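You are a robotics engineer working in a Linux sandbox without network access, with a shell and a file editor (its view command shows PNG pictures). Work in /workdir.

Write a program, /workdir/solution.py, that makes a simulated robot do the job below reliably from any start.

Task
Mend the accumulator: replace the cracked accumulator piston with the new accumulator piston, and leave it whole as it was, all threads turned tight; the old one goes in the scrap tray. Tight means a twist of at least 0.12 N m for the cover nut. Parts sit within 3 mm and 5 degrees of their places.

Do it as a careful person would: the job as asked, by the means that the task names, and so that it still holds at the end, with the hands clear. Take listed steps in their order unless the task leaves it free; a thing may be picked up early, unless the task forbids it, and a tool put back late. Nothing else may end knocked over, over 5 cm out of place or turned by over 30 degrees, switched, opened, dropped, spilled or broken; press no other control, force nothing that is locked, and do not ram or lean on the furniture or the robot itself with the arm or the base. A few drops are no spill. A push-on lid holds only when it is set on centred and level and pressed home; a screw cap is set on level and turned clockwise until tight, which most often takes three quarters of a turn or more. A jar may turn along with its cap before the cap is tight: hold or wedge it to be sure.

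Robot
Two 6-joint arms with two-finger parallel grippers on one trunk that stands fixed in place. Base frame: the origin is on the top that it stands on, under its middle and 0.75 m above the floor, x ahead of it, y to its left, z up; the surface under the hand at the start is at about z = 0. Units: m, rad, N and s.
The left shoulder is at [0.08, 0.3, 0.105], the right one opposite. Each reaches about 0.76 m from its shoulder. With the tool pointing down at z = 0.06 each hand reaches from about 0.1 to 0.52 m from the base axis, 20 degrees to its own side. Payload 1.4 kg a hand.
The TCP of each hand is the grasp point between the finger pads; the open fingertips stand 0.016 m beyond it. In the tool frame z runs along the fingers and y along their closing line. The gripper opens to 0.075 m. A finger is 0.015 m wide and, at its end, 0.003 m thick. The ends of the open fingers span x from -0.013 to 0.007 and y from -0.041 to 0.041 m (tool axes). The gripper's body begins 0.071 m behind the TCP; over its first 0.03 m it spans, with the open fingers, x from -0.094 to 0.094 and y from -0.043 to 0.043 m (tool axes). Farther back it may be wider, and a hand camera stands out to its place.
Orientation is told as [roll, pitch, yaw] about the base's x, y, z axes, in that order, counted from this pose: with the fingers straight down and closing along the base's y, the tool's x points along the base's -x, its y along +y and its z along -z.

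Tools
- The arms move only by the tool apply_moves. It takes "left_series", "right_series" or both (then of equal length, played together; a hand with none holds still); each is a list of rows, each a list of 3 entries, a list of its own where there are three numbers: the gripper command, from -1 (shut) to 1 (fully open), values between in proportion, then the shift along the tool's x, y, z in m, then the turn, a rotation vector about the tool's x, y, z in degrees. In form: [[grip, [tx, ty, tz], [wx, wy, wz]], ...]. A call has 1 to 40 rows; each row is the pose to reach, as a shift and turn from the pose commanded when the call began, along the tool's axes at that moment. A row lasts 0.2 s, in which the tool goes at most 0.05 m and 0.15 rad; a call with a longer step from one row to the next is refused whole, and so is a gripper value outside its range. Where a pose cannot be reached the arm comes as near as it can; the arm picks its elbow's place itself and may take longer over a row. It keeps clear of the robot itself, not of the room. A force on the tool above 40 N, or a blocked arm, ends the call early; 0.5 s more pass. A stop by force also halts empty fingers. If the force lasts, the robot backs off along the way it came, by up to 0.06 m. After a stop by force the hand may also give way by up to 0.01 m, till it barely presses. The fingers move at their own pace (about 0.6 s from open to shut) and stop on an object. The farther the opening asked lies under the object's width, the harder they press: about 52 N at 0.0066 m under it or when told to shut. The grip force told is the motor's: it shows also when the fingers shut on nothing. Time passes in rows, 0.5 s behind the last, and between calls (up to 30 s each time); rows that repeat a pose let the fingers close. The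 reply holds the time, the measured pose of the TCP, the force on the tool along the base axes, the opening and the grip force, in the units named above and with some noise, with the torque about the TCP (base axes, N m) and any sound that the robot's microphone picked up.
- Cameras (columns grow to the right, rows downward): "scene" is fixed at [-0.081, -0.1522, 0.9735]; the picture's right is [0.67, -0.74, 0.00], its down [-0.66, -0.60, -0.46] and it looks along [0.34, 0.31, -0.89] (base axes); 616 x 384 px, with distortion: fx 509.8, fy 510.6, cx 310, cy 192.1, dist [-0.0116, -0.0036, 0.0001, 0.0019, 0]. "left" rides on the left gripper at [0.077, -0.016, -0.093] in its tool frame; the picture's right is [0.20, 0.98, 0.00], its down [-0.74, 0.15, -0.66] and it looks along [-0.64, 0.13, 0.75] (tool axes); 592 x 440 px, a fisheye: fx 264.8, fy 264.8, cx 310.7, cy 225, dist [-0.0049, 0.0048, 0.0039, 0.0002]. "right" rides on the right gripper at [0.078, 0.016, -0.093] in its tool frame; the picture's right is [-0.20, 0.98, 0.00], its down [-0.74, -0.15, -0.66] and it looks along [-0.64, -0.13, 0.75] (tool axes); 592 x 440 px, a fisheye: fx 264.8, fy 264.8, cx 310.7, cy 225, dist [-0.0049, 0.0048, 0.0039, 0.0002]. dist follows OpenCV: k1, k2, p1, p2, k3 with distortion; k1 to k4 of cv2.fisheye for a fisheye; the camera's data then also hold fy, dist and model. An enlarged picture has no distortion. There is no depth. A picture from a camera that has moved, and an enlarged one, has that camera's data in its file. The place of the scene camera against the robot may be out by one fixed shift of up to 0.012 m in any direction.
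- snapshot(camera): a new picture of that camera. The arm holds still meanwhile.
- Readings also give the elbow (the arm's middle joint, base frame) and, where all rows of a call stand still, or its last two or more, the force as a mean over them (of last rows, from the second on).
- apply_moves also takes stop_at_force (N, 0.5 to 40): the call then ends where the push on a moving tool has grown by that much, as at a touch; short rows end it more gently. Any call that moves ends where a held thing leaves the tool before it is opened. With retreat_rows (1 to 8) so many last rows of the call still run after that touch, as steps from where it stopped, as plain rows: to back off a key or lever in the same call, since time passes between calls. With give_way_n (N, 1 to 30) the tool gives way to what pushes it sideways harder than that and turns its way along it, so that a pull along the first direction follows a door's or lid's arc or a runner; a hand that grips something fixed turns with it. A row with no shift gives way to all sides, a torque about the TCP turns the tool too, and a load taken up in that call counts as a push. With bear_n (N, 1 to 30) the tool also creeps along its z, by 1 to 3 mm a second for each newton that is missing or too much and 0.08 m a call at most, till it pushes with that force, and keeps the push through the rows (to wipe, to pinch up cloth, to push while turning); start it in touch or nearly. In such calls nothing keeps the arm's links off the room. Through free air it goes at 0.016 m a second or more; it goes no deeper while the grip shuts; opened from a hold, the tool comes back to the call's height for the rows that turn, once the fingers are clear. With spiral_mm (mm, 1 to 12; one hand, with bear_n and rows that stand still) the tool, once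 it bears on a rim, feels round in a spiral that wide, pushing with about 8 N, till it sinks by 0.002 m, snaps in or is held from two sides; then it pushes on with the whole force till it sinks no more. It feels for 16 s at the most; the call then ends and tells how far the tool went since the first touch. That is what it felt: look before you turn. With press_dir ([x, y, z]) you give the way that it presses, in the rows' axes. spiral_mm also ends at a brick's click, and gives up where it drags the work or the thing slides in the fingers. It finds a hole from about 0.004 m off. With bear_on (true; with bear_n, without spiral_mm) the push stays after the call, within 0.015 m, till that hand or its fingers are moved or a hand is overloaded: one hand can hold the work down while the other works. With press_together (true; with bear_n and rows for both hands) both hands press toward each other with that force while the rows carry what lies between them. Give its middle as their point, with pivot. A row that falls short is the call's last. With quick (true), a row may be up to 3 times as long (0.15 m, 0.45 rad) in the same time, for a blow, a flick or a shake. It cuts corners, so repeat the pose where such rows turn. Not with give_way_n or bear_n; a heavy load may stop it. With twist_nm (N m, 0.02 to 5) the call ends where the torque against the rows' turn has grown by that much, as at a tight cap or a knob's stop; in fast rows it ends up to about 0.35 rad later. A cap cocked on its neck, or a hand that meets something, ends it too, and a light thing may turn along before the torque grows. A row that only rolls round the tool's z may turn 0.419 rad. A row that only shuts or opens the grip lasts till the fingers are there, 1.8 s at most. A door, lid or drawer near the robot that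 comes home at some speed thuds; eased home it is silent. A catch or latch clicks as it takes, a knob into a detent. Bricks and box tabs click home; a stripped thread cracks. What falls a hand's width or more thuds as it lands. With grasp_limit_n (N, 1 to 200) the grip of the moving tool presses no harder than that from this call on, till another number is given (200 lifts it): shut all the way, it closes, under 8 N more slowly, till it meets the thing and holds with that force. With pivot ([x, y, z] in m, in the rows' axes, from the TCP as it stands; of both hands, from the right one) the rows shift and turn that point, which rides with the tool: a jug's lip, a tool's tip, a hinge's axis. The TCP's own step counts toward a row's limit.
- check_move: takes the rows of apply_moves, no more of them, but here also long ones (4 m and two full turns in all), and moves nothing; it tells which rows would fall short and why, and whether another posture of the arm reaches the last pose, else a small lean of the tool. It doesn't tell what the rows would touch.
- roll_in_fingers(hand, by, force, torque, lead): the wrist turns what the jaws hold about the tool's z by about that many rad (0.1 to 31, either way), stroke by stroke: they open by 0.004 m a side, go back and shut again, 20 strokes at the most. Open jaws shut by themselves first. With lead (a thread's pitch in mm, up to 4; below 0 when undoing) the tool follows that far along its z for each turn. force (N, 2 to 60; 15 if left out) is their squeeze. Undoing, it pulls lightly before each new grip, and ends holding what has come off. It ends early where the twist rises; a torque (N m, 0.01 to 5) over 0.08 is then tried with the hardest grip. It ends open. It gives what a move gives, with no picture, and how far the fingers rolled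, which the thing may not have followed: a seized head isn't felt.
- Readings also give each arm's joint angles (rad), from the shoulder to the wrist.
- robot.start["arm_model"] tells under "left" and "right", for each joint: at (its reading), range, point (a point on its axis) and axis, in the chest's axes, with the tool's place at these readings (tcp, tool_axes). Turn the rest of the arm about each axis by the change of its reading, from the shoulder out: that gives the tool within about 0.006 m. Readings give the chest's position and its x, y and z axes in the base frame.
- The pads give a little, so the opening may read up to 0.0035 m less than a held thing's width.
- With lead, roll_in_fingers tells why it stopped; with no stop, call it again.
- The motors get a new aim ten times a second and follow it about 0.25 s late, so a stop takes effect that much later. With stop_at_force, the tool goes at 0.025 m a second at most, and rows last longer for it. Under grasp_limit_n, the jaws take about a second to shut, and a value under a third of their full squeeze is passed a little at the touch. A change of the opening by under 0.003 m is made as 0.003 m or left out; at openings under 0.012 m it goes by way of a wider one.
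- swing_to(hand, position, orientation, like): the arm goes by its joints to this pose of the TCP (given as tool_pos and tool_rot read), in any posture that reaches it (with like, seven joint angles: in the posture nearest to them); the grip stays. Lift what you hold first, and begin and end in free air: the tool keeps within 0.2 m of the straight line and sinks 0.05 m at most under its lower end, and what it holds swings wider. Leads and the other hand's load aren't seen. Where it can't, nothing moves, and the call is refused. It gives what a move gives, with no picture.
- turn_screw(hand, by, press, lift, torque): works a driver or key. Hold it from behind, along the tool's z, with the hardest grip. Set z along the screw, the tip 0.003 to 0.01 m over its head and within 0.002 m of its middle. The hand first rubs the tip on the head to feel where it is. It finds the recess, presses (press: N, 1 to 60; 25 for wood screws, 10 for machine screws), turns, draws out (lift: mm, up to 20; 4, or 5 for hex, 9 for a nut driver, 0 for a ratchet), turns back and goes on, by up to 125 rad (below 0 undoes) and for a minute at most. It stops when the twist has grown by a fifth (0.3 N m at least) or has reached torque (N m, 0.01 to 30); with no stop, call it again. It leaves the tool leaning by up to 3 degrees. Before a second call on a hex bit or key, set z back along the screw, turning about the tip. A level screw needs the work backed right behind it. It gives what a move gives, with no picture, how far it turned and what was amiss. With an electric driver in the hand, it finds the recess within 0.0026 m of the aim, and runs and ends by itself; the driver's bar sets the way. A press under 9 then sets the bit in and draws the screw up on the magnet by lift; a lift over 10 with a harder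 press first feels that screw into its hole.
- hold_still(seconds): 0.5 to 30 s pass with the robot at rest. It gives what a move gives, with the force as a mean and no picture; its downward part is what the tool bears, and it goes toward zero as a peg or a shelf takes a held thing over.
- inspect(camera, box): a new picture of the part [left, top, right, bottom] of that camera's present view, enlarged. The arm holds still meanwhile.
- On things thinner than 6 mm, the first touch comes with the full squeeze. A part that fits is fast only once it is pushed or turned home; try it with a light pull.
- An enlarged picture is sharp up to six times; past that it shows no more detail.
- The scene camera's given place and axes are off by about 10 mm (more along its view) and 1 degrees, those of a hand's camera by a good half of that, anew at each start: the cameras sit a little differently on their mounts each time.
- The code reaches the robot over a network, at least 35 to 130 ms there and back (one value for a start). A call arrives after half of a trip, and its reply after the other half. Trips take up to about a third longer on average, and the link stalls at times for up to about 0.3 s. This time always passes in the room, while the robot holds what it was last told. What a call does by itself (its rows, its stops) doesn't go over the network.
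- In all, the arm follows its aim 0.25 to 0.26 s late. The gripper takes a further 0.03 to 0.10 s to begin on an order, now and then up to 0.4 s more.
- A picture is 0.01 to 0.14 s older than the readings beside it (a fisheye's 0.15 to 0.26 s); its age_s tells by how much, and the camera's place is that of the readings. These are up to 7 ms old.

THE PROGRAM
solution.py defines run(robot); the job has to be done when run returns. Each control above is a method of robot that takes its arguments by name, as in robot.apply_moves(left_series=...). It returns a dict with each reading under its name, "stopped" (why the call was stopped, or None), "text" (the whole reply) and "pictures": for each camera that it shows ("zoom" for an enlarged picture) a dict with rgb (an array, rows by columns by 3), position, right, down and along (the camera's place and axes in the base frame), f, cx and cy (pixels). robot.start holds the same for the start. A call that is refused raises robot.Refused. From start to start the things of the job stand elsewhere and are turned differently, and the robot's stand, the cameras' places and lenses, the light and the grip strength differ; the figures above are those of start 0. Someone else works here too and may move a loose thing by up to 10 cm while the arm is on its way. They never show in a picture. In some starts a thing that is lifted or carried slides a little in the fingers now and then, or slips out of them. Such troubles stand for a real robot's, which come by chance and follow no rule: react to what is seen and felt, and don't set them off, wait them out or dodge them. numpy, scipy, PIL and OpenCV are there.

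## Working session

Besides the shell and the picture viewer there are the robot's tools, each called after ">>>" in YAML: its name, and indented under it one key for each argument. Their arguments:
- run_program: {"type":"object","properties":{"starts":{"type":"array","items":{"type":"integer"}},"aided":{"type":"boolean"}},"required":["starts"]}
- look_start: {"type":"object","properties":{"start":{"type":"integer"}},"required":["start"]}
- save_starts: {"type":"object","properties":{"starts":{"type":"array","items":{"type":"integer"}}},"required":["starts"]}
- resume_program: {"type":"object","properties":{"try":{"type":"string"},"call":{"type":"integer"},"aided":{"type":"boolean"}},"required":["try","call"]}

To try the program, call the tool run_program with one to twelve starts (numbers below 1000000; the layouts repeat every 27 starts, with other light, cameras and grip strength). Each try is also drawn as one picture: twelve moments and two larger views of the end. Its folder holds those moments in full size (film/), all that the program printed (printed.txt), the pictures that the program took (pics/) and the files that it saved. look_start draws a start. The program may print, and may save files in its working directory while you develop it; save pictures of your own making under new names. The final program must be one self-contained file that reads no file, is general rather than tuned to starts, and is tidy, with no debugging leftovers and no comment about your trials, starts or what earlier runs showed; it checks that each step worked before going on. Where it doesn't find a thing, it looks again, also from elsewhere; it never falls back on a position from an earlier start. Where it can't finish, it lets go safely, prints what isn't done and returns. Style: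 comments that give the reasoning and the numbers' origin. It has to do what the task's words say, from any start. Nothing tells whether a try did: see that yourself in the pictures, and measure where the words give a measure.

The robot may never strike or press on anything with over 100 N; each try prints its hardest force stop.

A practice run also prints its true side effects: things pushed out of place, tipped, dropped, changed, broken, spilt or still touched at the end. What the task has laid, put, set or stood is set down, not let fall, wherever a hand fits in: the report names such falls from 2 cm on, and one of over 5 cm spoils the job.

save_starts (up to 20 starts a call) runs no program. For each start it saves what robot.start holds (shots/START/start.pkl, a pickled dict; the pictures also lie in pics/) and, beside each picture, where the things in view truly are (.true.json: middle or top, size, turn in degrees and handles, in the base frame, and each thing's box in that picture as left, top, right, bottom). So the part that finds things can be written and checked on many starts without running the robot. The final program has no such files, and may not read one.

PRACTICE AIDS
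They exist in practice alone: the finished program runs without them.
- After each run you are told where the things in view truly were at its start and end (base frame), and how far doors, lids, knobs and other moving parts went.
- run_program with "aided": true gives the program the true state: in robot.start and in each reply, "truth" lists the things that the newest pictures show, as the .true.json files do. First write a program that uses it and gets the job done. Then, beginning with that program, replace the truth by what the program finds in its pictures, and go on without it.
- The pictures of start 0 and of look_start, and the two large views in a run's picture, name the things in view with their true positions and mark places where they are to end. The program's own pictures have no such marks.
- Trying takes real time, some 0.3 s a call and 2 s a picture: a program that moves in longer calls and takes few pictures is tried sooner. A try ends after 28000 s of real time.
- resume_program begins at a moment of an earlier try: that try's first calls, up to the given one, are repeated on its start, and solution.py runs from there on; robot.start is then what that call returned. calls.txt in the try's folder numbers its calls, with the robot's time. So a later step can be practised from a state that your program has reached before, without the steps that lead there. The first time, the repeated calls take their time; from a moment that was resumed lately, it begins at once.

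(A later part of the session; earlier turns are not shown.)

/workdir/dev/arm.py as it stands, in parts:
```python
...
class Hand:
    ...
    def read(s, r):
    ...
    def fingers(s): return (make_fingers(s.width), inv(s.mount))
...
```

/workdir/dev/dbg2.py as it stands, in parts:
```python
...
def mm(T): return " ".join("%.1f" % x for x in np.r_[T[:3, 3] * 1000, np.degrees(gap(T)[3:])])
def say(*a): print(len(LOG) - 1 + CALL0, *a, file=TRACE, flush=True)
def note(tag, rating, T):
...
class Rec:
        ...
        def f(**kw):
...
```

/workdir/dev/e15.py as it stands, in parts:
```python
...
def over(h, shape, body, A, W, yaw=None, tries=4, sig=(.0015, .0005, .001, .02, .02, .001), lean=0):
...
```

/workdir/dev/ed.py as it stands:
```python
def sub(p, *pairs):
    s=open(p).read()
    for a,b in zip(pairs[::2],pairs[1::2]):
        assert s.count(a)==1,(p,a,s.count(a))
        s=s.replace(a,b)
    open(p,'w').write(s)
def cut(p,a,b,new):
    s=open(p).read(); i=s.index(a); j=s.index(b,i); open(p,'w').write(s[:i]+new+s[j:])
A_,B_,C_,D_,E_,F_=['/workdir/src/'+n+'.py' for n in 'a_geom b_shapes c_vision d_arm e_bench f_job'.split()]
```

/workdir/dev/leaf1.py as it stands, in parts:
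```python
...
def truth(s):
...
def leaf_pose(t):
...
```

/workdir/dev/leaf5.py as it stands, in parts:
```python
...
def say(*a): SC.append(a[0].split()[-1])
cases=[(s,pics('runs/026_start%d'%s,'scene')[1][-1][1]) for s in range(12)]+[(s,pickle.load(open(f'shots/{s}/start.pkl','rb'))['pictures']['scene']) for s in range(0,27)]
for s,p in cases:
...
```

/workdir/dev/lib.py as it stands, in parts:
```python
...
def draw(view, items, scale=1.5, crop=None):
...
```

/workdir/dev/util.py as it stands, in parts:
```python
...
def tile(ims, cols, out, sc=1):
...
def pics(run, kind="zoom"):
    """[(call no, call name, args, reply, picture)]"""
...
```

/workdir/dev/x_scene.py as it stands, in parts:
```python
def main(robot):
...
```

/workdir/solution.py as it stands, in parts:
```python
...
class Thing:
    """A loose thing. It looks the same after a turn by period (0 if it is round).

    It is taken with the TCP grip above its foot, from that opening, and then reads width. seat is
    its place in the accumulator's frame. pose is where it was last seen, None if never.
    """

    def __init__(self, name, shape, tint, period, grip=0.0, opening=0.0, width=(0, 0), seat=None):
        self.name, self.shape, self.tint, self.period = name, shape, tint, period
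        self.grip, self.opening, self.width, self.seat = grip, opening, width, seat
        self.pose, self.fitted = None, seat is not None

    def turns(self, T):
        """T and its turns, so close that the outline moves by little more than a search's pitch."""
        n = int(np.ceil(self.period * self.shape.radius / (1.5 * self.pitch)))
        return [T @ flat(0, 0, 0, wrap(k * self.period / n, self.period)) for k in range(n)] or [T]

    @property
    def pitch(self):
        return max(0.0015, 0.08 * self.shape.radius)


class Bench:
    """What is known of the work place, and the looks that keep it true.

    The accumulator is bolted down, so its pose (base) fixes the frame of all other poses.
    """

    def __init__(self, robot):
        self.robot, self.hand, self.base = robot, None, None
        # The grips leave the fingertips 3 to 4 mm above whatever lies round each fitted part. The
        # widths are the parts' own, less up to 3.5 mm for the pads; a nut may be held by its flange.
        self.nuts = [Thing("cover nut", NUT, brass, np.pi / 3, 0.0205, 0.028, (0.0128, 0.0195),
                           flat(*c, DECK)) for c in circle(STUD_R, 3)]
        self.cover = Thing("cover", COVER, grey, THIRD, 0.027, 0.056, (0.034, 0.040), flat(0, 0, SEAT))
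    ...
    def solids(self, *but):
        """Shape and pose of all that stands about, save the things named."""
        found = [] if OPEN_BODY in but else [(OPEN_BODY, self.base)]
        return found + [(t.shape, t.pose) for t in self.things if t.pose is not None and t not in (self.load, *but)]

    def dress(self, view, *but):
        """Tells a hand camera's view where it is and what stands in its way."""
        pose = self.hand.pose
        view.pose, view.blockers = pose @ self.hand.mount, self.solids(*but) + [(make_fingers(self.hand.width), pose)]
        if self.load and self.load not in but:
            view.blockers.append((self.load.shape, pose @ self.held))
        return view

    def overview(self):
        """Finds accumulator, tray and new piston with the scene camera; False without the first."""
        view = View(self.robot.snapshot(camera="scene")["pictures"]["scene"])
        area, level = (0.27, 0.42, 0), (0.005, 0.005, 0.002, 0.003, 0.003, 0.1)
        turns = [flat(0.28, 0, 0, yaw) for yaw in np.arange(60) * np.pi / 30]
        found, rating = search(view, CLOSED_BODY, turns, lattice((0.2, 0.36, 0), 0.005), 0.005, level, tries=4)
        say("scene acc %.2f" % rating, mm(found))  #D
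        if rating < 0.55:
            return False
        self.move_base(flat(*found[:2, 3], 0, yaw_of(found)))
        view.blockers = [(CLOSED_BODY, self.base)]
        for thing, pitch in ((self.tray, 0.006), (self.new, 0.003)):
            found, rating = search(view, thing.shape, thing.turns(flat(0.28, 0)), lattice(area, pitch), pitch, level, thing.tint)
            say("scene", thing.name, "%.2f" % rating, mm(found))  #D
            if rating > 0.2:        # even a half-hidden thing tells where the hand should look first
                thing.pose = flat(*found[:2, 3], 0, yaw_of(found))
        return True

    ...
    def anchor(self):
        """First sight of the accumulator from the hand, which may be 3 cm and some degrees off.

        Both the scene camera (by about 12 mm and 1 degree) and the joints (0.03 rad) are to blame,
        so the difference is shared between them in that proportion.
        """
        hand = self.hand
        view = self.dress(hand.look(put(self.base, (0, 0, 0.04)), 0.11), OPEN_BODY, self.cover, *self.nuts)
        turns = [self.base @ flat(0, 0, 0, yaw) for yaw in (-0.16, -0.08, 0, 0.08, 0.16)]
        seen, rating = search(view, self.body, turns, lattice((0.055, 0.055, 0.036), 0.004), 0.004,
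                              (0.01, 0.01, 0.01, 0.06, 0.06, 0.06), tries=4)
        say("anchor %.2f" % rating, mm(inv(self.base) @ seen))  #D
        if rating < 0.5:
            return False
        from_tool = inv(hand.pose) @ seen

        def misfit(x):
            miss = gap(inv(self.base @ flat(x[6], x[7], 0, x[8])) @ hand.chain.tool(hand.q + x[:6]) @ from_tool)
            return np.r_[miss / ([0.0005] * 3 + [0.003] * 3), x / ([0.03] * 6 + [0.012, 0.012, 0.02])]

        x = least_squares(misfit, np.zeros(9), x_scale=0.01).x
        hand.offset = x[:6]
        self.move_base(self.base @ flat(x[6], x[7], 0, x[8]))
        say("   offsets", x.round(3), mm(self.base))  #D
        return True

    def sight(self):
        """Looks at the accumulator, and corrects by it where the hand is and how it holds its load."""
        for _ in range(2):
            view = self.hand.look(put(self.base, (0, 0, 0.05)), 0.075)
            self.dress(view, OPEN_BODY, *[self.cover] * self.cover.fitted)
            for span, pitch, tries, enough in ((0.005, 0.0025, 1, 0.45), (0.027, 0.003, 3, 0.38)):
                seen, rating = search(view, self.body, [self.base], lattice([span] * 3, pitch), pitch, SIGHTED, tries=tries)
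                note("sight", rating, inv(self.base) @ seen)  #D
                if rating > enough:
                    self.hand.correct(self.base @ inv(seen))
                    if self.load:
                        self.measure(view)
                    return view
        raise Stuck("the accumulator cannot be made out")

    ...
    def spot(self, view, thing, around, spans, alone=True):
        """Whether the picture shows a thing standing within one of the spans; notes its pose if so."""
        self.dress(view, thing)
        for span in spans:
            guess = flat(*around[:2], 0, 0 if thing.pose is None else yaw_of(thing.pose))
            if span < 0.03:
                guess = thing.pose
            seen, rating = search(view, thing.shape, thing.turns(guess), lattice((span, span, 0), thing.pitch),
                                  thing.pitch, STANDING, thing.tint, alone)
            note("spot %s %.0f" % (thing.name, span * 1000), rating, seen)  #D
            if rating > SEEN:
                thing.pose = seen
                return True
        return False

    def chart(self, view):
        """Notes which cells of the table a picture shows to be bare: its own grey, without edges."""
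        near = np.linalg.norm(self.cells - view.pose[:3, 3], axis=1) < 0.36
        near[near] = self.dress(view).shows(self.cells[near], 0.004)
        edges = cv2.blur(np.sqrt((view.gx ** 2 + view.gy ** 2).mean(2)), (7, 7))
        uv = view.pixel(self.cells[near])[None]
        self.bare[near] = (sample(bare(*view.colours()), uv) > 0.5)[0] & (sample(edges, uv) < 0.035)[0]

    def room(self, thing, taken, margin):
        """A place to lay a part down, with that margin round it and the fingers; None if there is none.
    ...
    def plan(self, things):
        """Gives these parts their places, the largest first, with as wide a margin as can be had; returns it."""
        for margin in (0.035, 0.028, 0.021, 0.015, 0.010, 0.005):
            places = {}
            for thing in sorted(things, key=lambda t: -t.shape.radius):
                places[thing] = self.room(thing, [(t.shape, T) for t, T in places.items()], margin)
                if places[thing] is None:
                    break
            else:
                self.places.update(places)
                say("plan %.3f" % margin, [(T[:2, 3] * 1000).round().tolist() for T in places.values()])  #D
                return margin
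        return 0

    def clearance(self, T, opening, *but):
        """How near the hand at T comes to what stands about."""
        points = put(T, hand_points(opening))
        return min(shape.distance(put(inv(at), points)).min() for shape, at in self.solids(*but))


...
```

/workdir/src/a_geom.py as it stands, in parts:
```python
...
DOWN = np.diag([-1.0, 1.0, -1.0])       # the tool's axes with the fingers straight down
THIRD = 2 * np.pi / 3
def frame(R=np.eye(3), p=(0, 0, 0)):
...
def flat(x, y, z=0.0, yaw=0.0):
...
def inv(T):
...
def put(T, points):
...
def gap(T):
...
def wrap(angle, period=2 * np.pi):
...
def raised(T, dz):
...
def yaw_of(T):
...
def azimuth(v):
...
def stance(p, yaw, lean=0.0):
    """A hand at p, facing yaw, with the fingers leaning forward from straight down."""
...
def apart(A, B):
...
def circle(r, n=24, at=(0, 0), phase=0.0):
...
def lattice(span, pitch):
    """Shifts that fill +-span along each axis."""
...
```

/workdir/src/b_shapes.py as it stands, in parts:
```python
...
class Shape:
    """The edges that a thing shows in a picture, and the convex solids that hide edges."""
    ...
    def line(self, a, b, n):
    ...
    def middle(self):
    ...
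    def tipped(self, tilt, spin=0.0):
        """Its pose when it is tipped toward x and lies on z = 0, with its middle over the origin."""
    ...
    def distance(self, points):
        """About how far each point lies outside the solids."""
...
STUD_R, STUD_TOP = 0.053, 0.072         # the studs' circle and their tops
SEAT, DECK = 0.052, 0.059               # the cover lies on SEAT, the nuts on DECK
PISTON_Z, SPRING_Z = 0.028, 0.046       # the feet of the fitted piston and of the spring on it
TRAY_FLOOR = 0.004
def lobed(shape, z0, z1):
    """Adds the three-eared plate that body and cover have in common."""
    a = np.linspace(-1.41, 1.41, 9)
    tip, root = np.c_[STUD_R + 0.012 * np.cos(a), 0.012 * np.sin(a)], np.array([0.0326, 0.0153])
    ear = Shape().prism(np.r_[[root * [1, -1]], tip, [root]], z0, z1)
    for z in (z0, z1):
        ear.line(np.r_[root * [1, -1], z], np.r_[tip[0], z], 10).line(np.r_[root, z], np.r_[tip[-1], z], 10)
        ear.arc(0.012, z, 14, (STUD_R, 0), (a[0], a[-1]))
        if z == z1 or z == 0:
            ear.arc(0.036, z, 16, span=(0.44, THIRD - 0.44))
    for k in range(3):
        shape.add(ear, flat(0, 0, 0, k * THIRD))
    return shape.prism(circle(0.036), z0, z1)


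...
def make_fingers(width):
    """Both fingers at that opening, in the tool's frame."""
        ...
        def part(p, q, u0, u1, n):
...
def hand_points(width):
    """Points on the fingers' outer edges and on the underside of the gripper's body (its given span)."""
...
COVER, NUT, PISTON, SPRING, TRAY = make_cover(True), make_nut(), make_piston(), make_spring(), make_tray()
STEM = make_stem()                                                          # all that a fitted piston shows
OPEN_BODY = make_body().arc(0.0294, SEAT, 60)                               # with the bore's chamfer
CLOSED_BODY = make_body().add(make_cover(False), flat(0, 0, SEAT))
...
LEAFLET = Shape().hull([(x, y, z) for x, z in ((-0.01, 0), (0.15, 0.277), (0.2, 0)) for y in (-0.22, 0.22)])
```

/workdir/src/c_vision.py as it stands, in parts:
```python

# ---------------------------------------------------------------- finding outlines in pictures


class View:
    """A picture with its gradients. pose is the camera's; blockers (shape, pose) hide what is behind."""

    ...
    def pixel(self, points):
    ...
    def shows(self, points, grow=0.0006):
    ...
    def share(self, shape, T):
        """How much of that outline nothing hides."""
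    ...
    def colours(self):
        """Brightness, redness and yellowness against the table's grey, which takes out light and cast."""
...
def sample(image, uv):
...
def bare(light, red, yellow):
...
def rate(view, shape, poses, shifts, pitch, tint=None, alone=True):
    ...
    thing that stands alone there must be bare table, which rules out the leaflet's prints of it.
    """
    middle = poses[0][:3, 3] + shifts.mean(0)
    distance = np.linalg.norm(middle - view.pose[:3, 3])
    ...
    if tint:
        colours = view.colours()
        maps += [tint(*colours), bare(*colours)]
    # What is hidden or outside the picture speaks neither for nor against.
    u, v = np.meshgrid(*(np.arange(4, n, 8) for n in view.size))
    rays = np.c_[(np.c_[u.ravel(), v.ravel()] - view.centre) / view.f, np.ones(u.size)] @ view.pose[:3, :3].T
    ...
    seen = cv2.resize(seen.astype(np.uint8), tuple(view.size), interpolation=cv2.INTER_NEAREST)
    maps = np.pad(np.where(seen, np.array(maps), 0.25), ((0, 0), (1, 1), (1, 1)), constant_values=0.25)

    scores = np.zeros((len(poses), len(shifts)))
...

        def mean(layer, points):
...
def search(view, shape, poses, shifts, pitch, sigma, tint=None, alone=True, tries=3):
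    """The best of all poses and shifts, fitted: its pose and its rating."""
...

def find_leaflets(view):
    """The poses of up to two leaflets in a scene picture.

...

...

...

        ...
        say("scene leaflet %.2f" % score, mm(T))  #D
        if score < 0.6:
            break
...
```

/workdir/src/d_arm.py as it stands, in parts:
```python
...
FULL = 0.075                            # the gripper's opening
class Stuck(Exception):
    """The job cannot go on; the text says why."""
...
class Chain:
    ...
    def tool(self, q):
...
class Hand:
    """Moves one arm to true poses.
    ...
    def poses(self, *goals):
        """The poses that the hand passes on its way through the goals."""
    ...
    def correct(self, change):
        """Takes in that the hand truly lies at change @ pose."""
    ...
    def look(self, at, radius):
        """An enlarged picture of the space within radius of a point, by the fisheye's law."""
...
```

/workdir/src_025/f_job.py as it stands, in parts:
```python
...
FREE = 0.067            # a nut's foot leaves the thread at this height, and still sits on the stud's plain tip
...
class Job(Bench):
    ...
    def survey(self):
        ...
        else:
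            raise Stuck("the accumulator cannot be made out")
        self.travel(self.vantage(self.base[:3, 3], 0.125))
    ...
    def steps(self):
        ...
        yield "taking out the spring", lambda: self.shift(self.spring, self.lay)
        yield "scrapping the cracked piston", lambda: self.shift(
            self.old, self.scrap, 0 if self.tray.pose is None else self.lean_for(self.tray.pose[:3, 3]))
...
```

```bash
cd /workdir; cat dev/c2.py dev/show.py; sed -n 1,40p runs/025_start1/trace.txt
```

```text
exec(open('/workdir/dev/lib.py').read())
run='runs/'+sys.argv[1]; a,b=int(sys.argv[2]),int(sys.argv[3]); side=sys.argv[4] if len(sys.argv)>4 else 'left'
L=pickle.load(open(run+'/log.pkl','rb'))
for i in range(a,min(b+1,len(L))):
    n,kw,r=L[i]
    if side+'_tool_pos' in r:
        rows=kw.get(side+'_series')
        print(i,n,len(rows) if rows else '',(np.array(r[side+'_tool_pos'])*1000).round(1),np.degrees(r[side+'_tool_rot']).round(1),r[side+'_contact_force'],r[side+'_moment'],r[side+'_grip_width'], r.get('stopped') or '')
    else: print(i,n, mm(r['hand']) if 'hand' in r else '')
exec(open('/workdir/dev/lib.py').read())
run='runs/'+sys.argv[1]; want=[int(x) for x in sys.argv[2].split(',')]
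L,P=pics(run); P=dict(P)
ims=[]
for i in want:
    im=P[i]['rgb'].copy(); cv2.putText(im,str(i),(5,25),0,0.8,(0,255,0),2); ims.append(im)
tile(ims,int(sys.argv[3]) if len(sys.argv)>3 else 3,'v/show.png',float(sys.argv[4]) if len(sys.argv)>4 else 0.8)
1 scene acc 0.77 231.5 124.4 -0.8 0.0 0.0 1.1
1 scene scrap tray 0.96 263.5 -57.5 -0.2 0.0 0.0 41.4
1 scene new piston 0.85 102.3 91.6 0.0 -0.0 0.0 0.0
6          true accumulator cover [248, 130, 67] -90.0 0
6          true cover nut [208, 176, 65] -90.0 0
6          true cover nut [209, 84, 65] -90.0 0
6          true cover nut [288, 130, 65] -90.0 0
6          true new accumulator piston [106, 99, 22] 72.0 0
10 calibrate 0.94 3.0 1.5 3.0 0.7 0.0 -0.2
13          true scrap tray [266, -53, 14] 41.0 0
13 anchor 0.66 0.9 25.6 1.0 2.6 3.2 -0.6
13    offsets [ 0.013 -0.008 -0.001 -0.061  0.01   0.018  0.017  0.007 -0.006] 248.4 131.3 0.0 0.0 0.0 0.8
15       sight 0.68/0.92 -0.8 -0.5 0.2 0.2 0.3 -0.2
18 plan 0.010 [[370.0, 230.0], [165.0, 45.0], [195.0, 5.0], [160.0, -30.0], [270.0, 255.0]]
21 plan 0.010 [[370.0, 230.0], [195.0, 25.0], [145.0, 30.0], [165.0, -15.0], [270.0, 255.0]]
24 plan 0.035 [[300.0, 305.0], [375.0, 200.0], [160.0, 10.0], [380.0, 405.0], [390.0, 105.0]]
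24 == take cover nut t 53.7
26    window [-86. 180.  -2.]
28       sight 0.57/0.80 0.7 0.4 -1.0 0.1 -0.3 -0.1
28       seat cover nut 0.77/0.77 0.0 0.3 0.5 -0.1 -0.0 0.4
30    down [ 0.1 -0.3 -0.6]
32    shut cover nut 0.0143 49.2
36          true cover nut [288, 130, 65] 88.0 0
36       sight 0.57/0.77 0.2 -0.3 0.2 0.1 -0.0 -0.1
36       seat cover nut 0.76/0.54 -0.1 -0.2 0.3 -0.0 -0.0 -2.3
37    down [ 1.  -0.6  0.6]
39    shut cover nut 0.0143 48.8
43          true cover nut [288, 130, 66] -93.0 0
43       sight 0.58/0.77 0.1 -0.2 0.3 -0.0 0.1 -0.0
43       seat cover nut 0.73/0.76 -0.1 -0.1 1.0 -0.0 0.0 -2.8
44    down [ 0.6 -0.3 -0.4]
46    shut cover nut 0.0143 52.4
50          true cover nut [288, 130, 66] 87.0 0
50       sight 0.54/0.77 -0.4 -0.2 0.2 -0.0 -0.1 -0.0
50       seat cover nut 0.74/0.93 -0.1 -0.1 1.7 -0.0 0.0 -2.8
51    down [-0.5 -0.3 -0.9]
53    shut cover nut 0.0143 51.5
57          true cover nut [288, 130, 67] -93.0 0
57       sight 0.54/0.74 0.2 0.2 0.1 0.0 -0.0 0.1
57       seat cover nut 0.80/1.00 -0.1 -0.1 2.1 -0.0 0.0 -2.7
```

```bash
cd /workdir; grep -h '!!' runs/02[1-5]_*/trace.txt | sed 's/^[0-9]* *//; s/[0-9.]\+/N/g' | sort | uniq -c | sort -rn | head -20; grep -n -B3 -A12 "left the" runs/022_start9/trace.txt | head -60; python3 - <<'EOF'
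exec(open('/workdir/dev/leaf1.py').read().split("if __name__")[0])
import collections
tops=collections.defaultdict(list)
for s in range(27):
    for t in truth(s): tops[t['name']].append(t['centre'][2]+t['size'][2]/2)
for k,v in tops.items(): print(k,len(v),round(max(v),3))
EOF
```

```text
     36 !! stopped in row N (left hand): the torque grew by the amount asked; the commanded pose is now the measured one
      2 !! left hand out of reach, approached as far as the arm can: row N (row N: the arm would meet the other arm; short by N m and N rad)
      2 !! left hand out of reach, approached as far as the arm can: row N (row N: the arm can't take that pose from this posture; short by N m and N rad)
      1 !! stopped in row N (right hand): the force on the tool passed its limit at N N (the readings are from after the stop); the commanded pose is now the measured one
      1 !! stopped in row N (left hand): the held thing left the tool; the commanded pose is now the measured one
      1 !! left hand would fall short: row N, N, N, N, N, N, N, N, N, N (row N: the arm would meet the robot's body; short by N m and N rad; another posture of the 
      1 !! left hand would fall short: row N, N, N, N, N, N, N, N, N (row N: the arm would meet the robot's body; short by N m and N rad; another posture of the ar
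      1 !! left hand would fall short: row N, N, N, N, N, N, N (row N: the arm would meet the robot's body; short by N m and N rad; another posture of the arm reaches 
      1 !! left hand would fall short: row N, N, N, N, N, N (row N: the arm would meet the robot's body; short by N m and N rad; another posture of the arm reaches the 
      1 !! left hand would fall short: row N, N (row N: the arm would meet the robot's body; short by N m and N rad; no clear posture reaches the last pose from here; it does 
      1 !! left hand out of reach, approached as far as the arm can: row N (row N: the arm would meet the robot's body; short by N m and N rad)
165-211 == put cover nut t 382.1
166-213          true cover nut [293, 342, 121] 37.0 2
167-213    place bare 1.00
168:215    !! stopped in row 11 (left hand): the held thing left the tool; the commanded pose is now the measured one
169-215 == slipped cover nut t 389.6
170-220          true cover nut [310, 331, 6] 99.0 180
171-220       sight 0.70/0.97 -1.2 -0.9 2.3 0.1 0.0 0.1
172-220       seat cover nut 0.03/0.53 0.3 -0.1 -0.2 0.0 0.1 -14.4
173-220 == take cover nut t 398.2
174-224       spot cover nut 20 0.69/1.00 312.3 327.1 1.3 -0.1 -0.1 152.8
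175-227       spot cover nut 15 0.55/1.00 312.7 323.4 2.1 -0.2 0.3 -176.7
176-229       spot cover nut 5 0.61/1.00 308.8 324.0 5.2 0.0 0.2 -153.6
177-231    shut cover nut 0.0 44.7
178-236       spot cover nut 20 0.72/1.00 311.5 326.6 6.2 0.1 0.2 -132.9
179-239       spot cover nut 15 0.61/1.00 308.4 327.3 8.1 0.2 -0.0 -112.1
180-241       spot cover nut 5 0.63/1.00 306.3 322.6 10.1 0.3 -0.1 -111.3
new accumulator piston 27 0.044
accumulator cover 27 0.082
cover nut 81 0.071
pump cover 26 0.024
leaflet 53 0.266
outer rotor 24 0.012
pump dowel 52 0.03
pump body 26 0.03
scrap tray 27 0.028
pump screw 33 0.024
inner rotor 20 0.056
```

```bash
cd /workdir; cat > src/e_bench.py <<'EOF'


# ---------------------------------------------------------------- the things, and where they are

TRAVEL = 0.098          # what moves about stays this high: 16 mm over the accumulator's top
TIP, PAD = 0.016, 0.012     # the fingertips, and the middle of a grip, lie this far beyond the TCP
SIDE = 0.45             # the wall is 0.56 m or more to the side, and the gripper reaches 0.1 m from its TCP
# How far a fit may move a thing from its guess: shifts (m), tilts and turn (rad).
STANDING = (0.005, 0.005, 0.003, 0.015, 0.015, 0.15)
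LYING = (0.003, 0.003, 0.003, 0.1, 0.1, 0.1)
SIGHTED = (0.005, 0.005, 0.005, 0.02, 0.02, 0.02)
GRIPPED = (0.0012, 0.0012, 0.003, 0.03, 0.03, 0.08)
SEATED = (0.0006, 0.0006, 0.002, 0.01, 0.01, 0.15)
# Things rate 0.6 to 0.95, and look-alikes and bare table under 0.3. An overturned nut rates up to
# 0.72 as an upright one.
SEEN, SURE = 0.45, 0.8


def lies_on_side(T):
    return abs(T[2, 2]) < 0.7


class Thing:
    """A loose thing. It looks the same after a turn by period (0 if it is round).

    It is taken with the TCP grip above its foot, from that opening, and then reads width. seat is
    its place in the accumulator's frame, and falls are the ways it can lie other than upright.
    """

    def __init__(self, name, shape, tint, period, grip=0.0, opening=0.0, width=(0, 0), seat=None, falls=()):
        self.name, self.shape, self.tint, self.period = name, shape, tint, period
        self.grip, self.opening, self.width, self.seat, self.falls = grip, opening, width, seat, falls
        self.pitch = max(0.0015, 0.08 * shape.radius)       # of a search for it
        self.pose, self.fitted = None, seat is not None     # pose: where it was last seen
        self.shared = False                                 # whether it goes from one arm to the other

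    @property
    def centre(self):
        return put(self.pose, self.shape.middle)

    @property
    def upright(self):
        return self.pose[2, 2] > 0.7

    def turns(self, T):
        """T and its turns on the spot, so close that the outline moves by little more than a search's pitch."""
        period, spot = 2 * np.pi if lies_on_side(T) else self.period, frame(p=put(T, self.shape.middle))
        n = int(np.ceil(period * self.shape.radius / (1.5 * self.pitch)))
        return [spot @ flat(0, 0, 0, wrap(k * period / n, period)) @ inv(spot) @ T for k in range(n)] or [T]

    def square(self, yaw):
        """The heading nearest to yaw at which the pads lie flat against it."""
        if lies_on_side(self.pose):
            return yaw + wrap(azimuth(self.pose[:3, 2]) - yaw, np.pi)
        return yaw + wrap(azimuth(self.pose[:3, 0]) - yaw, self.period) * (self.shape is NUT) if self.period else yaw

    def grasp(self, yaw, lean):
        """The hand's pose on it. On a fallen part, leaning fingertips end just above the table."""
        if self.upright:
            p = self.pose[:3, 3] + (0, 0, self.grip - PAD)
        else:
            p = np.r_[self.centre[:2], put(self.pose, self.shape.points)[:, 2].min() + 0.0075]
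        return stance(p, yaw, lean) @ flat(0, 0, -PAD)


class Bench:
    """What is known of the work place, and the looks that keep it true.

    The accumulator is bolted down, so its pose (base) fixes the frame of all other poses.
    """

    def __init__(self, robot):
        self.robot, self.hands = robot, [Hand(robot, "left"), Hand(robot, "right")]
        self.main = self.hand = self.hands[0]       # the arm for the accumulator, and the one now at work
        self.base, self.leaflets = None, []
        # The grips leave the fingertips 3 to 4 mm above whatever lies round each fitted part. The
        # widths are the parts' own, less up to 3.5 mm for the pads; a nut may be held by its flange.
        self.nuts = [Thing("cover nut", NUT, brass, np.pi / 3, 0.0205, 0.028, (0.0128, 0.0195), flat(*c, DECK),
                           [NUT.tipped(np.pi), NUT.tipped(1.75, np.pi / 6)]) for c in circle(STUD_R, 3)]
        self.cover = Thing("cover", COVER, grey, THIRD, 0.027, 0.056, (0.034, 0.040), flat(0, 0, SEAT))
        self.spring = Thing("spring", SPRING, brass, 0, 0.028, 0.044, (0.020, 0.026), flat(0, 0, SPRING_Z),
                            [SPRING.tipped(np.pi / 2)])
        self.old, self.new = (Thing(name, PISTON, tint, 0, 0.043, 0.040, (0.0128, 0.0175), flat(0, 0, PISTON_Z))
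                              for name, tint in (("cracked piston", brown), ("new piston", white)))
        self.new.fitted = False
        self.tray = Thing("scrap tray", TRAY, scarlet, np.pi)
        self.things = self.nuts + [self.cover, self.spring, self.old, self.new, self.tray]
        # The thing in the fingers, and its pose in the tool's frame: when it was gripped, and now.
        self.load, self.gripped, self.held = None, None, None
        # The table in cells of 5 mm, which of them are known to be bare, and where parts are to be laid.
        self.cells = lattice((0.3, 0.6, 0), 0.005) + (0.3, 0, 0)
        self.bare, self.places = np.zeros(len(self.cells), bool), {}

    @property
    def body(self):
        return CLOSED_BODY if self.cover.fitted else OPEN_BODY

    def solids(self, *but):
        """Shape and pose of all that stands about, save the things named."""
        fixed = [(OPEN_BODY, self.base)] * (OPEN_BODY not in but) + [(LEAFLET, T) for T in self.leaflets]
        return fixed + [(t.shape, t.pose) for t in self.things if t.pose is not None and t not in (self.load, *but)]

    def clearance(self, T, opening, *but):
        """How near the hand at T comes to what stands about."""
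        points = put(T, hand_points(opening))
        return min(shape.distance(put(inv(at), points)).min() for shape, at in self.solids(*but))

    def leeway(self, poses):
        """How near hand and load come to a leaflet, the only thing that they cannot pass over."""
        points = hand_points(FULL)
        if self.load:
            points = np.r_[points, put(self.held, self.load.shape.points)]
        return min((LEAFLET.distance(put(inv(at) @ T, points)).min() for at in self.leaflets for T in poses), default=1)

    def dress(self, view, *but):
        """Tells a hand camera's view where it is and what stands in its way."""
        pose = self.hand.pose
        view.pose, view.blockers = pose @ self.hand.mount, self.solids(*but) + [(make_fingers(self.hand.width), pose)]
        if self.load and self.load not in but:
            view.blockers.append((self.load.shape, pose @ self.held))
        return view

    # ---- the accumulator

    def overview(self):
        """Finds accumulator, leaflets, tray and new piston with the scene camera; False if one is missing."""
        view = View(self.robot.snapshot(camera="scene")["pictures"]["scene"])
        self.leaflets = find_leaflets(view) or self.leaflets
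        area, level = (0.27, 0.42, 0), (0.005, 0.005, 0.002, 0.003, 0.003, 0.1)
        turns = [flat(0.28, 0, 0, yaw) for yaw in np.arange(60) * np.pi / 30]
        found, rating = search(view, CLOSED_BODY, turns, lattice((0.2, 0.36, 0), 0.005), 0.005, level, tries=4)
        say("scene acc %.2f" % rating, mm(found))  #D
        if rating < 0.55:
            return False
        self.set_base(flat(*found[:2, 3], 0, yaw_of(found)))
        view.blockers = [(CLOSED_BODY, self.base)]
        for thing, pitch in ((self.tray, 0.006), (self.new, 0.003)):
            found, rating = search(view, thing.shape, thing.turns(flat(0.28, 0)), lattice(area, pitch), pitch, level,
                                   thing.tint)
            say("scene", thing.name, "%.2f" % rating, mm(found))  #D
            if rating > SEEN:
                thing.pose = flat(*found[:2, 3], 0, yaw_of(found))
        return bool(self.leaflets) and self.tray.pose is not None and self.new.pose is not None

    def set_base(self, base, change=np.eye(4)):
        """Puts the accumulator there, and moves all else that was seen along with it by change."""
        self.base, self.leaflets = change @ base, [change @ T for T in self.leaflets]
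        for thing in self.things:
            if thing.pose is not None or thing.fitted:
                thing.pose = self.base @ thing.seat if thing.fitted else change @ thing.pose

    def anchor(self):
        """A hand's first sight of the accumulator, which may be 3 cm and some degrees off.

        At the very first, the scene camera (12 mm, 1 degree) shares the blame with the joints
        (0.03 rad), and it may have taken one ear of the accumulator for another.
        """
        hand, first = self.hand, not self.main.ready
        view = self.dress(hand.look(put(self.base, (0, 0, 0.04)), 0.11), OPEN_BODY, self.cover, *self.nuts)
        bases = [self.base @ flat(0, 0, 0, k * THIRD) for k in range(3 if first else 1)]
        found = [(*search(view, self.body, [base @ flat(0, 0, 0, yaw) for yaw in (-0.16, -0.08, 0, 0.08, 0.16)],
                          lattice((0.055, 0.055, 0.036), 0.004), 0.004, [0.01] * 3 + [0.06] * 3), base)
                 for base in bases]
        say("anchor", ["%.2f" % f[1] for f in found])  #D
        seen, rating, base = max(found, key=lambda result: result[1])
        say("anchor %.2f" % rating, mm(inv(base) @ seen))  #D
        if rating < 0.5:
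            return False
        from_tool, doubt = inv(hand.pose) @ seen, np.array([0.012, 0.012, 0.02]) * (1 if first else 0.01)

        def misfit(x):
            miss = gap(inv(base @ flat(x[6], x[7], 0, x[8])) @ hand.chain.tool(hand.q + x[:6]) @ from_tool)
            return np.r_[miss[:3] / 0.0005, miss[3:] / 0.003, x[:6] / 0.03, x[6:] / doubt]

        x = least_squares(misfit, np.zeros(9), x_scale=0.01).x
        hand.offset = x[:6]
        self.set_base(base, base @ flat(x[6], x[7], 0, x[8]) @ inv(base))
        say("   offsets", x.round(3), mm(self.base))  #D
        return True

    def sight(self):
        """Looks at the accumulator, and corrects by it where the hand is and how it holds its load."""
        for _ in range(2):
            view = self.hand.look(put(self.base, (0, 0, 0.05)), 0.075)
            self.dress(view, OPEN_BODY, *[self.cover] * self.cover.fitted)
            for span, pitch, tries, enough in ((0.005, 0.0025, 1, 0.55), (0.027, 0.003, 3, 0.45)):
                shifts = lattice([span] * 3, pitch)
                seen, rating = search(view, self.body, [self.base], shifts, pitch, SIGHTED, tries=tries)
                note("sight", rating, inv(self.base) @ seen)  #D
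                # Hand and load hide up to half of it, so only the rest is judged.
                if HIDDEN + (rating - HIDDEN) / max(view.share(self.body, seen), 0.35) > enough:
                    self.hand.correct(self.base @ inv(seen))
                    if self.load:
                        self.measure(view)
                    return view
        raise Stuck("the accumulator cannot be made out")

    # ---- the parts

    def measure(self, view):
        """Finds the load in the fingers anew: it may have been pushed in a little, or slid out to their tips."""
        pose, load = self.hand.pose, self.load
        within = 2 * load.shape.middle[2] - (load.grip - TIP)
        shifts = np.outer(np.arange(-0.006, within + 0.004, 0.001), (0, 0, -1))
        seen, rating = search(self.dress(view, load), load.shape, [pose @ self.gripped], shifts, 0.0015, GRIPPED, tries=2)
        note("held " + load.name, rating, inv(pose) @ seen @ frame(DOWN))  #D
        if rating > 0.35 and view.share(load.shape, seen) > 0.4:
            self.held = inv(pose) @ seen

    def at_seat(self, view, thing):
        """Whether the picture shows a part in its seat, or a nut on its stud; notes its pose if so."""
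        rise = (FREE - DECK) * (thing in self.nuts)
        guess = self.base @ raised(thing.seat, rise / 2)
        tint, shape = brass if thing.tint is brass else None, STEM if thing.shape is PISTON else thing.shape
        seen, rating = search(self.dress(view, thing), shape, thing.turns(guess) if tint else [guess],
                              lattice((0, 0, rise / 2 + 0.001), 0.001), 0.001, SEATED, tint, False, 2)
        note("seat " + thing.name, rating, inv(self.base @ thing.seat) @ seen)  #D
        off = gap(inv(guess) @ seen)
        if rating < SEEN or np.linalg.norm(off[:2]) > 0.003 or abs(off[2]) > rise / 2 + 0.0025:
            return False
        thing.pose = seen
        return True

    def match(self, view, thing, guess, span):
        """The pose and rating of a thing that lies as in guess, but turned and moved by up to span."""
        alone = guess[2, 3] < 0.025 and not (self.tray.pose is not None and apart(guess, self.tray.pose) < 0.05
                                             and thing is not self.tray)
        seen, rating = search(view, thing.shape, thing.turns(guess), lattice((span, span, 0), thing.pitch),
                              thing.pitch, LYING if lies_on_side(guess) else STANDING, thing.tint, alone)
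        note("spot %s %.0f" % (thing.name, span * 1000), rating, seen)  #D
        return seen, rating

    def spot(self, view, thing, span):
        """Whether the picture shows a thing within span of where it last was; notes its pose if so."""
        before = thing.centre
        seen, rating = self.match(self.dress(view, thing), thing, thing.pose, span)
        if rating > SEEN:
            thing.pose = seen
        return rating > SEEN and np.linalg.norm(thing.centre - before) < span

    def seek(self, view, thing, around, span, levels=(0,)):
        """Whether the picture shows a thing near a point, on one of those levels; notes its pose if so."""
        self.dress(view, thing)
        best, least = None, SEEN
        for guess in (flat(*around[:2], z) @ rest for rest in (np.eye(4), *thing.falls) for z in levels):
            seen, rating = self.match(view, thing, guess, span)
            if rating > least:
                best, least = seen, rating
            if least > SURE:
                break
        if best is not None:
            thing.pose = best
        return best is not None

    # ---- the table

    def chart(self, view):
        """Notes which cells of the table a picture shows to be bare: its own grey, without edges."""
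        near = np.linalg.norm(self.cells - view.pose[:3, 3], axis=1) < 0.36
        near[near] = self.dress(view).shows(self.cells[near], 0.004)
        edges = cv2.blur(np.sqrt((view.gx ** 2 + view.gy ** 2).mean(2)), (7, 7))
        uv = view.pixel(self.cells[near])[None]
        self.bare[near] = (sample(bare(*view.colours()), uv) > 0.5)[0] & (sample(edges, uv) < 0.035)[0]

    def margins(self, thing, planned=()):
        """For each cell, the room that would be left round a part laid there and round the fingers."""
        grid = self.bare.reshape(-1, np.count_nonzero(self.cells[:, 0] == self.cells[0, 0])).astype(np.uint8)
        grid = cv2.medianBlur(grid, 3)              # single cells are only stains
        free = cv2.distanceTransform(np.pad(grid, 1), cv2.DIST_L2, 5)[1:-1, 1:-1].ravel() * 0.005
        for shape, T in self.solids(thing) + list(planned):
            if shape in (TRAY, LEAFLET):
                gaps = shape.distance(put(inv(T), self.cells))
            else:
                gaps = np.linalg.norm(self.cells[:, :2] - T[:2, 3], axis=1) - shape.radius
            # The fingers widen upward, so tall things need more room.
            free = np.minimum(free, gaps - {OPEN_BODY: 0.015, LEAFLET: 0.03}.get(shape, 0))
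        return free - max(thing.shape.radius, 0.028)

    def plan(self, things, wanted):
        """Gives these parts their places, the largest first, with up to the margin wanted; returns the margin.

        A place lies near the accumulator, and if it can where the fingers still point straight down
        after someone has moved the part by 10 cm.
        """
        hands = self.hands if things[0].shared else [self.hand]
        spans = np.array([np.linalg.norm(self.cells[:, :2] - hand.chain.base, axis=1) for hand in hands])
        usable = ((spans > 0.18) & (spans < 0.43)).all(0) & (self.cells[:, 0] > 0.12) & (abs(self.cells[:, 1]) < SIDE)
        cost = np.linalg.norm(self.cells - self.base[:3, 3], axis=1) + 8 * np.maximum(abs(spans - 0.29) - 0.05, 0).max(0)
        for margin in np.arange(wanted, 0.004, -0.006):
            places = {}
            for thing in sorted(things, key=lambda t: -t.shape.radius):
                fits = usable & (self.margins(thing, [(t.shape, T) for t, T in places.items()]) >= margin)
                if not fits.any():
                    break
                places[thing] = frame(p=self.cells[np.where(fits, cost, np.inf).argmin()])
            else:
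                self.places.update(places)
                say("plan %.3f" % margin, [(T[:2, 3] * 1000).round().tolist() for T in places.values()])  #D
                return margin
        return 0
EOF
python3 - <<'EOF'
exec(open('/workdir/dev/ed.py').read())
sub(C_, '''    maps = np.pad(np.where(seen, np.array(maps), 0.25), ((0, 0), (1, 1), (1, 1)), constant_values=0.25)
''','''    maps = np.pad(np.where(seen, np.array(maps), HIDDEN), ((0, 0), (1, 1), (1, 1)), constant_values=HIDDEN)
''','''    # What is hidden or outside the picture speaks neither for nor against.
''','',
'''# ---------------------------------------------------------------- finding outlines in pictures

''','''# ---------------------------------------------------------------- finding outlines in pictures

HIDDEN = 0.25           # the rating of what is out of sight, which speaks neither for nor against

''')
sub(B_, '''PISTON_Z, SPRING_Z =''','''FREE = 0.067                            # a nut's foot leaves the thread here, and still sits on the stud's plain tip
PISTON_Z, SPRING_Z =''')
EOF
```

```text
(no output)
```

```bash
cd /workdir; cat > dev/leaf6.py <<'EOF'
exec(open('/workdir/dev/leaf1.py').read().split("if __name__")[0])
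src=open('/workdir/src/c_vision.py').read(); i=src.index('def find_leaflets'); exec(src[i:].replace('score < 0.6','score < 0.3').replace('range(2)','range(3)'))
SC=[]
def say(*a): SC.append(a[0].split()[-1])
ims=[]
for s in range(12):
    p=pics('runs/026_start%d'%s,'scene')[1][-1][1]; v=View(p); T=[leaf_pose(t) for t in truth(s) if t['name']=='leaflet']
    out=[]; SC.clear(); items=[]
    for k,F in enumerate(find_leaflets(v)):
        d=min((gap(inv(X)@F) for X in T),key=lambda g:np.linalg.norm(g[:2]))
        out.append('%s (%4.0f %4.0f %3.0f)'%(SC[k],d[0]*1000,d[1]*1000,np.degrees(d[5])))
        sh=Shape().line((0,-.21,0),(0,.21,0),80).line((0,0,0),(.15,0,.265),40); items.append((sh,F,[(0,255,0),(255,0,255),(0,255,255)][k]))
    print(s,*out,flush=True); ims.append(draw(v,items,1))
tile(ims,3,'v/a.png',1)
EOF
python3 dev/leaf6.py
```

```text
0 0.94 ( -17   -2  -0) 0.54 (-365  545  29) 0.52 ( 355  276  -2)
1 0.96 (  -2   -1   1) 0.87 (  11    1   3) 0.42 ( 198  512   8)
2 0.93 (  12  -26   1) 0.88 (   4  -22   1) 0.32 ( 448  524 -11)
3 1.00 ( -27  -15   2) 0.56 (-504  416  17) 0.53 (-635  324  26)
4 0.96 (  -2    5   0) 0.59 (   2   13  -1) 0.51 (  81  613  26)
5 0.82 (   7   -4   1) 0.61 ( 120  -26   3) 0.50 (  19   82   1)
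6 1.00 (   3  -10   1) 0.45 ( 177  527  15) 0.42 ( 262  159   8)
7 0.96 (  10   -3  -0) 0.71 (   8  -17   1) 0.50 (-148  294 -52)
8 1.00 (  12  -10   2) 0.49 ( 234  218  -2) 0.38 ( 274  668  -7)
9 0.92 ( -21   -1  -0) 0.52 ( -53  618  93) 0.46 ( 356  497  -0)
10 0.97 (   8   -1   2) 0.96 (  -0   13   1) 0.38 ( 171  361  55)
11 1.00 (  12  -15  -0) 0.60 (  18  -12   1) 0.33 (-304  471  10)
```

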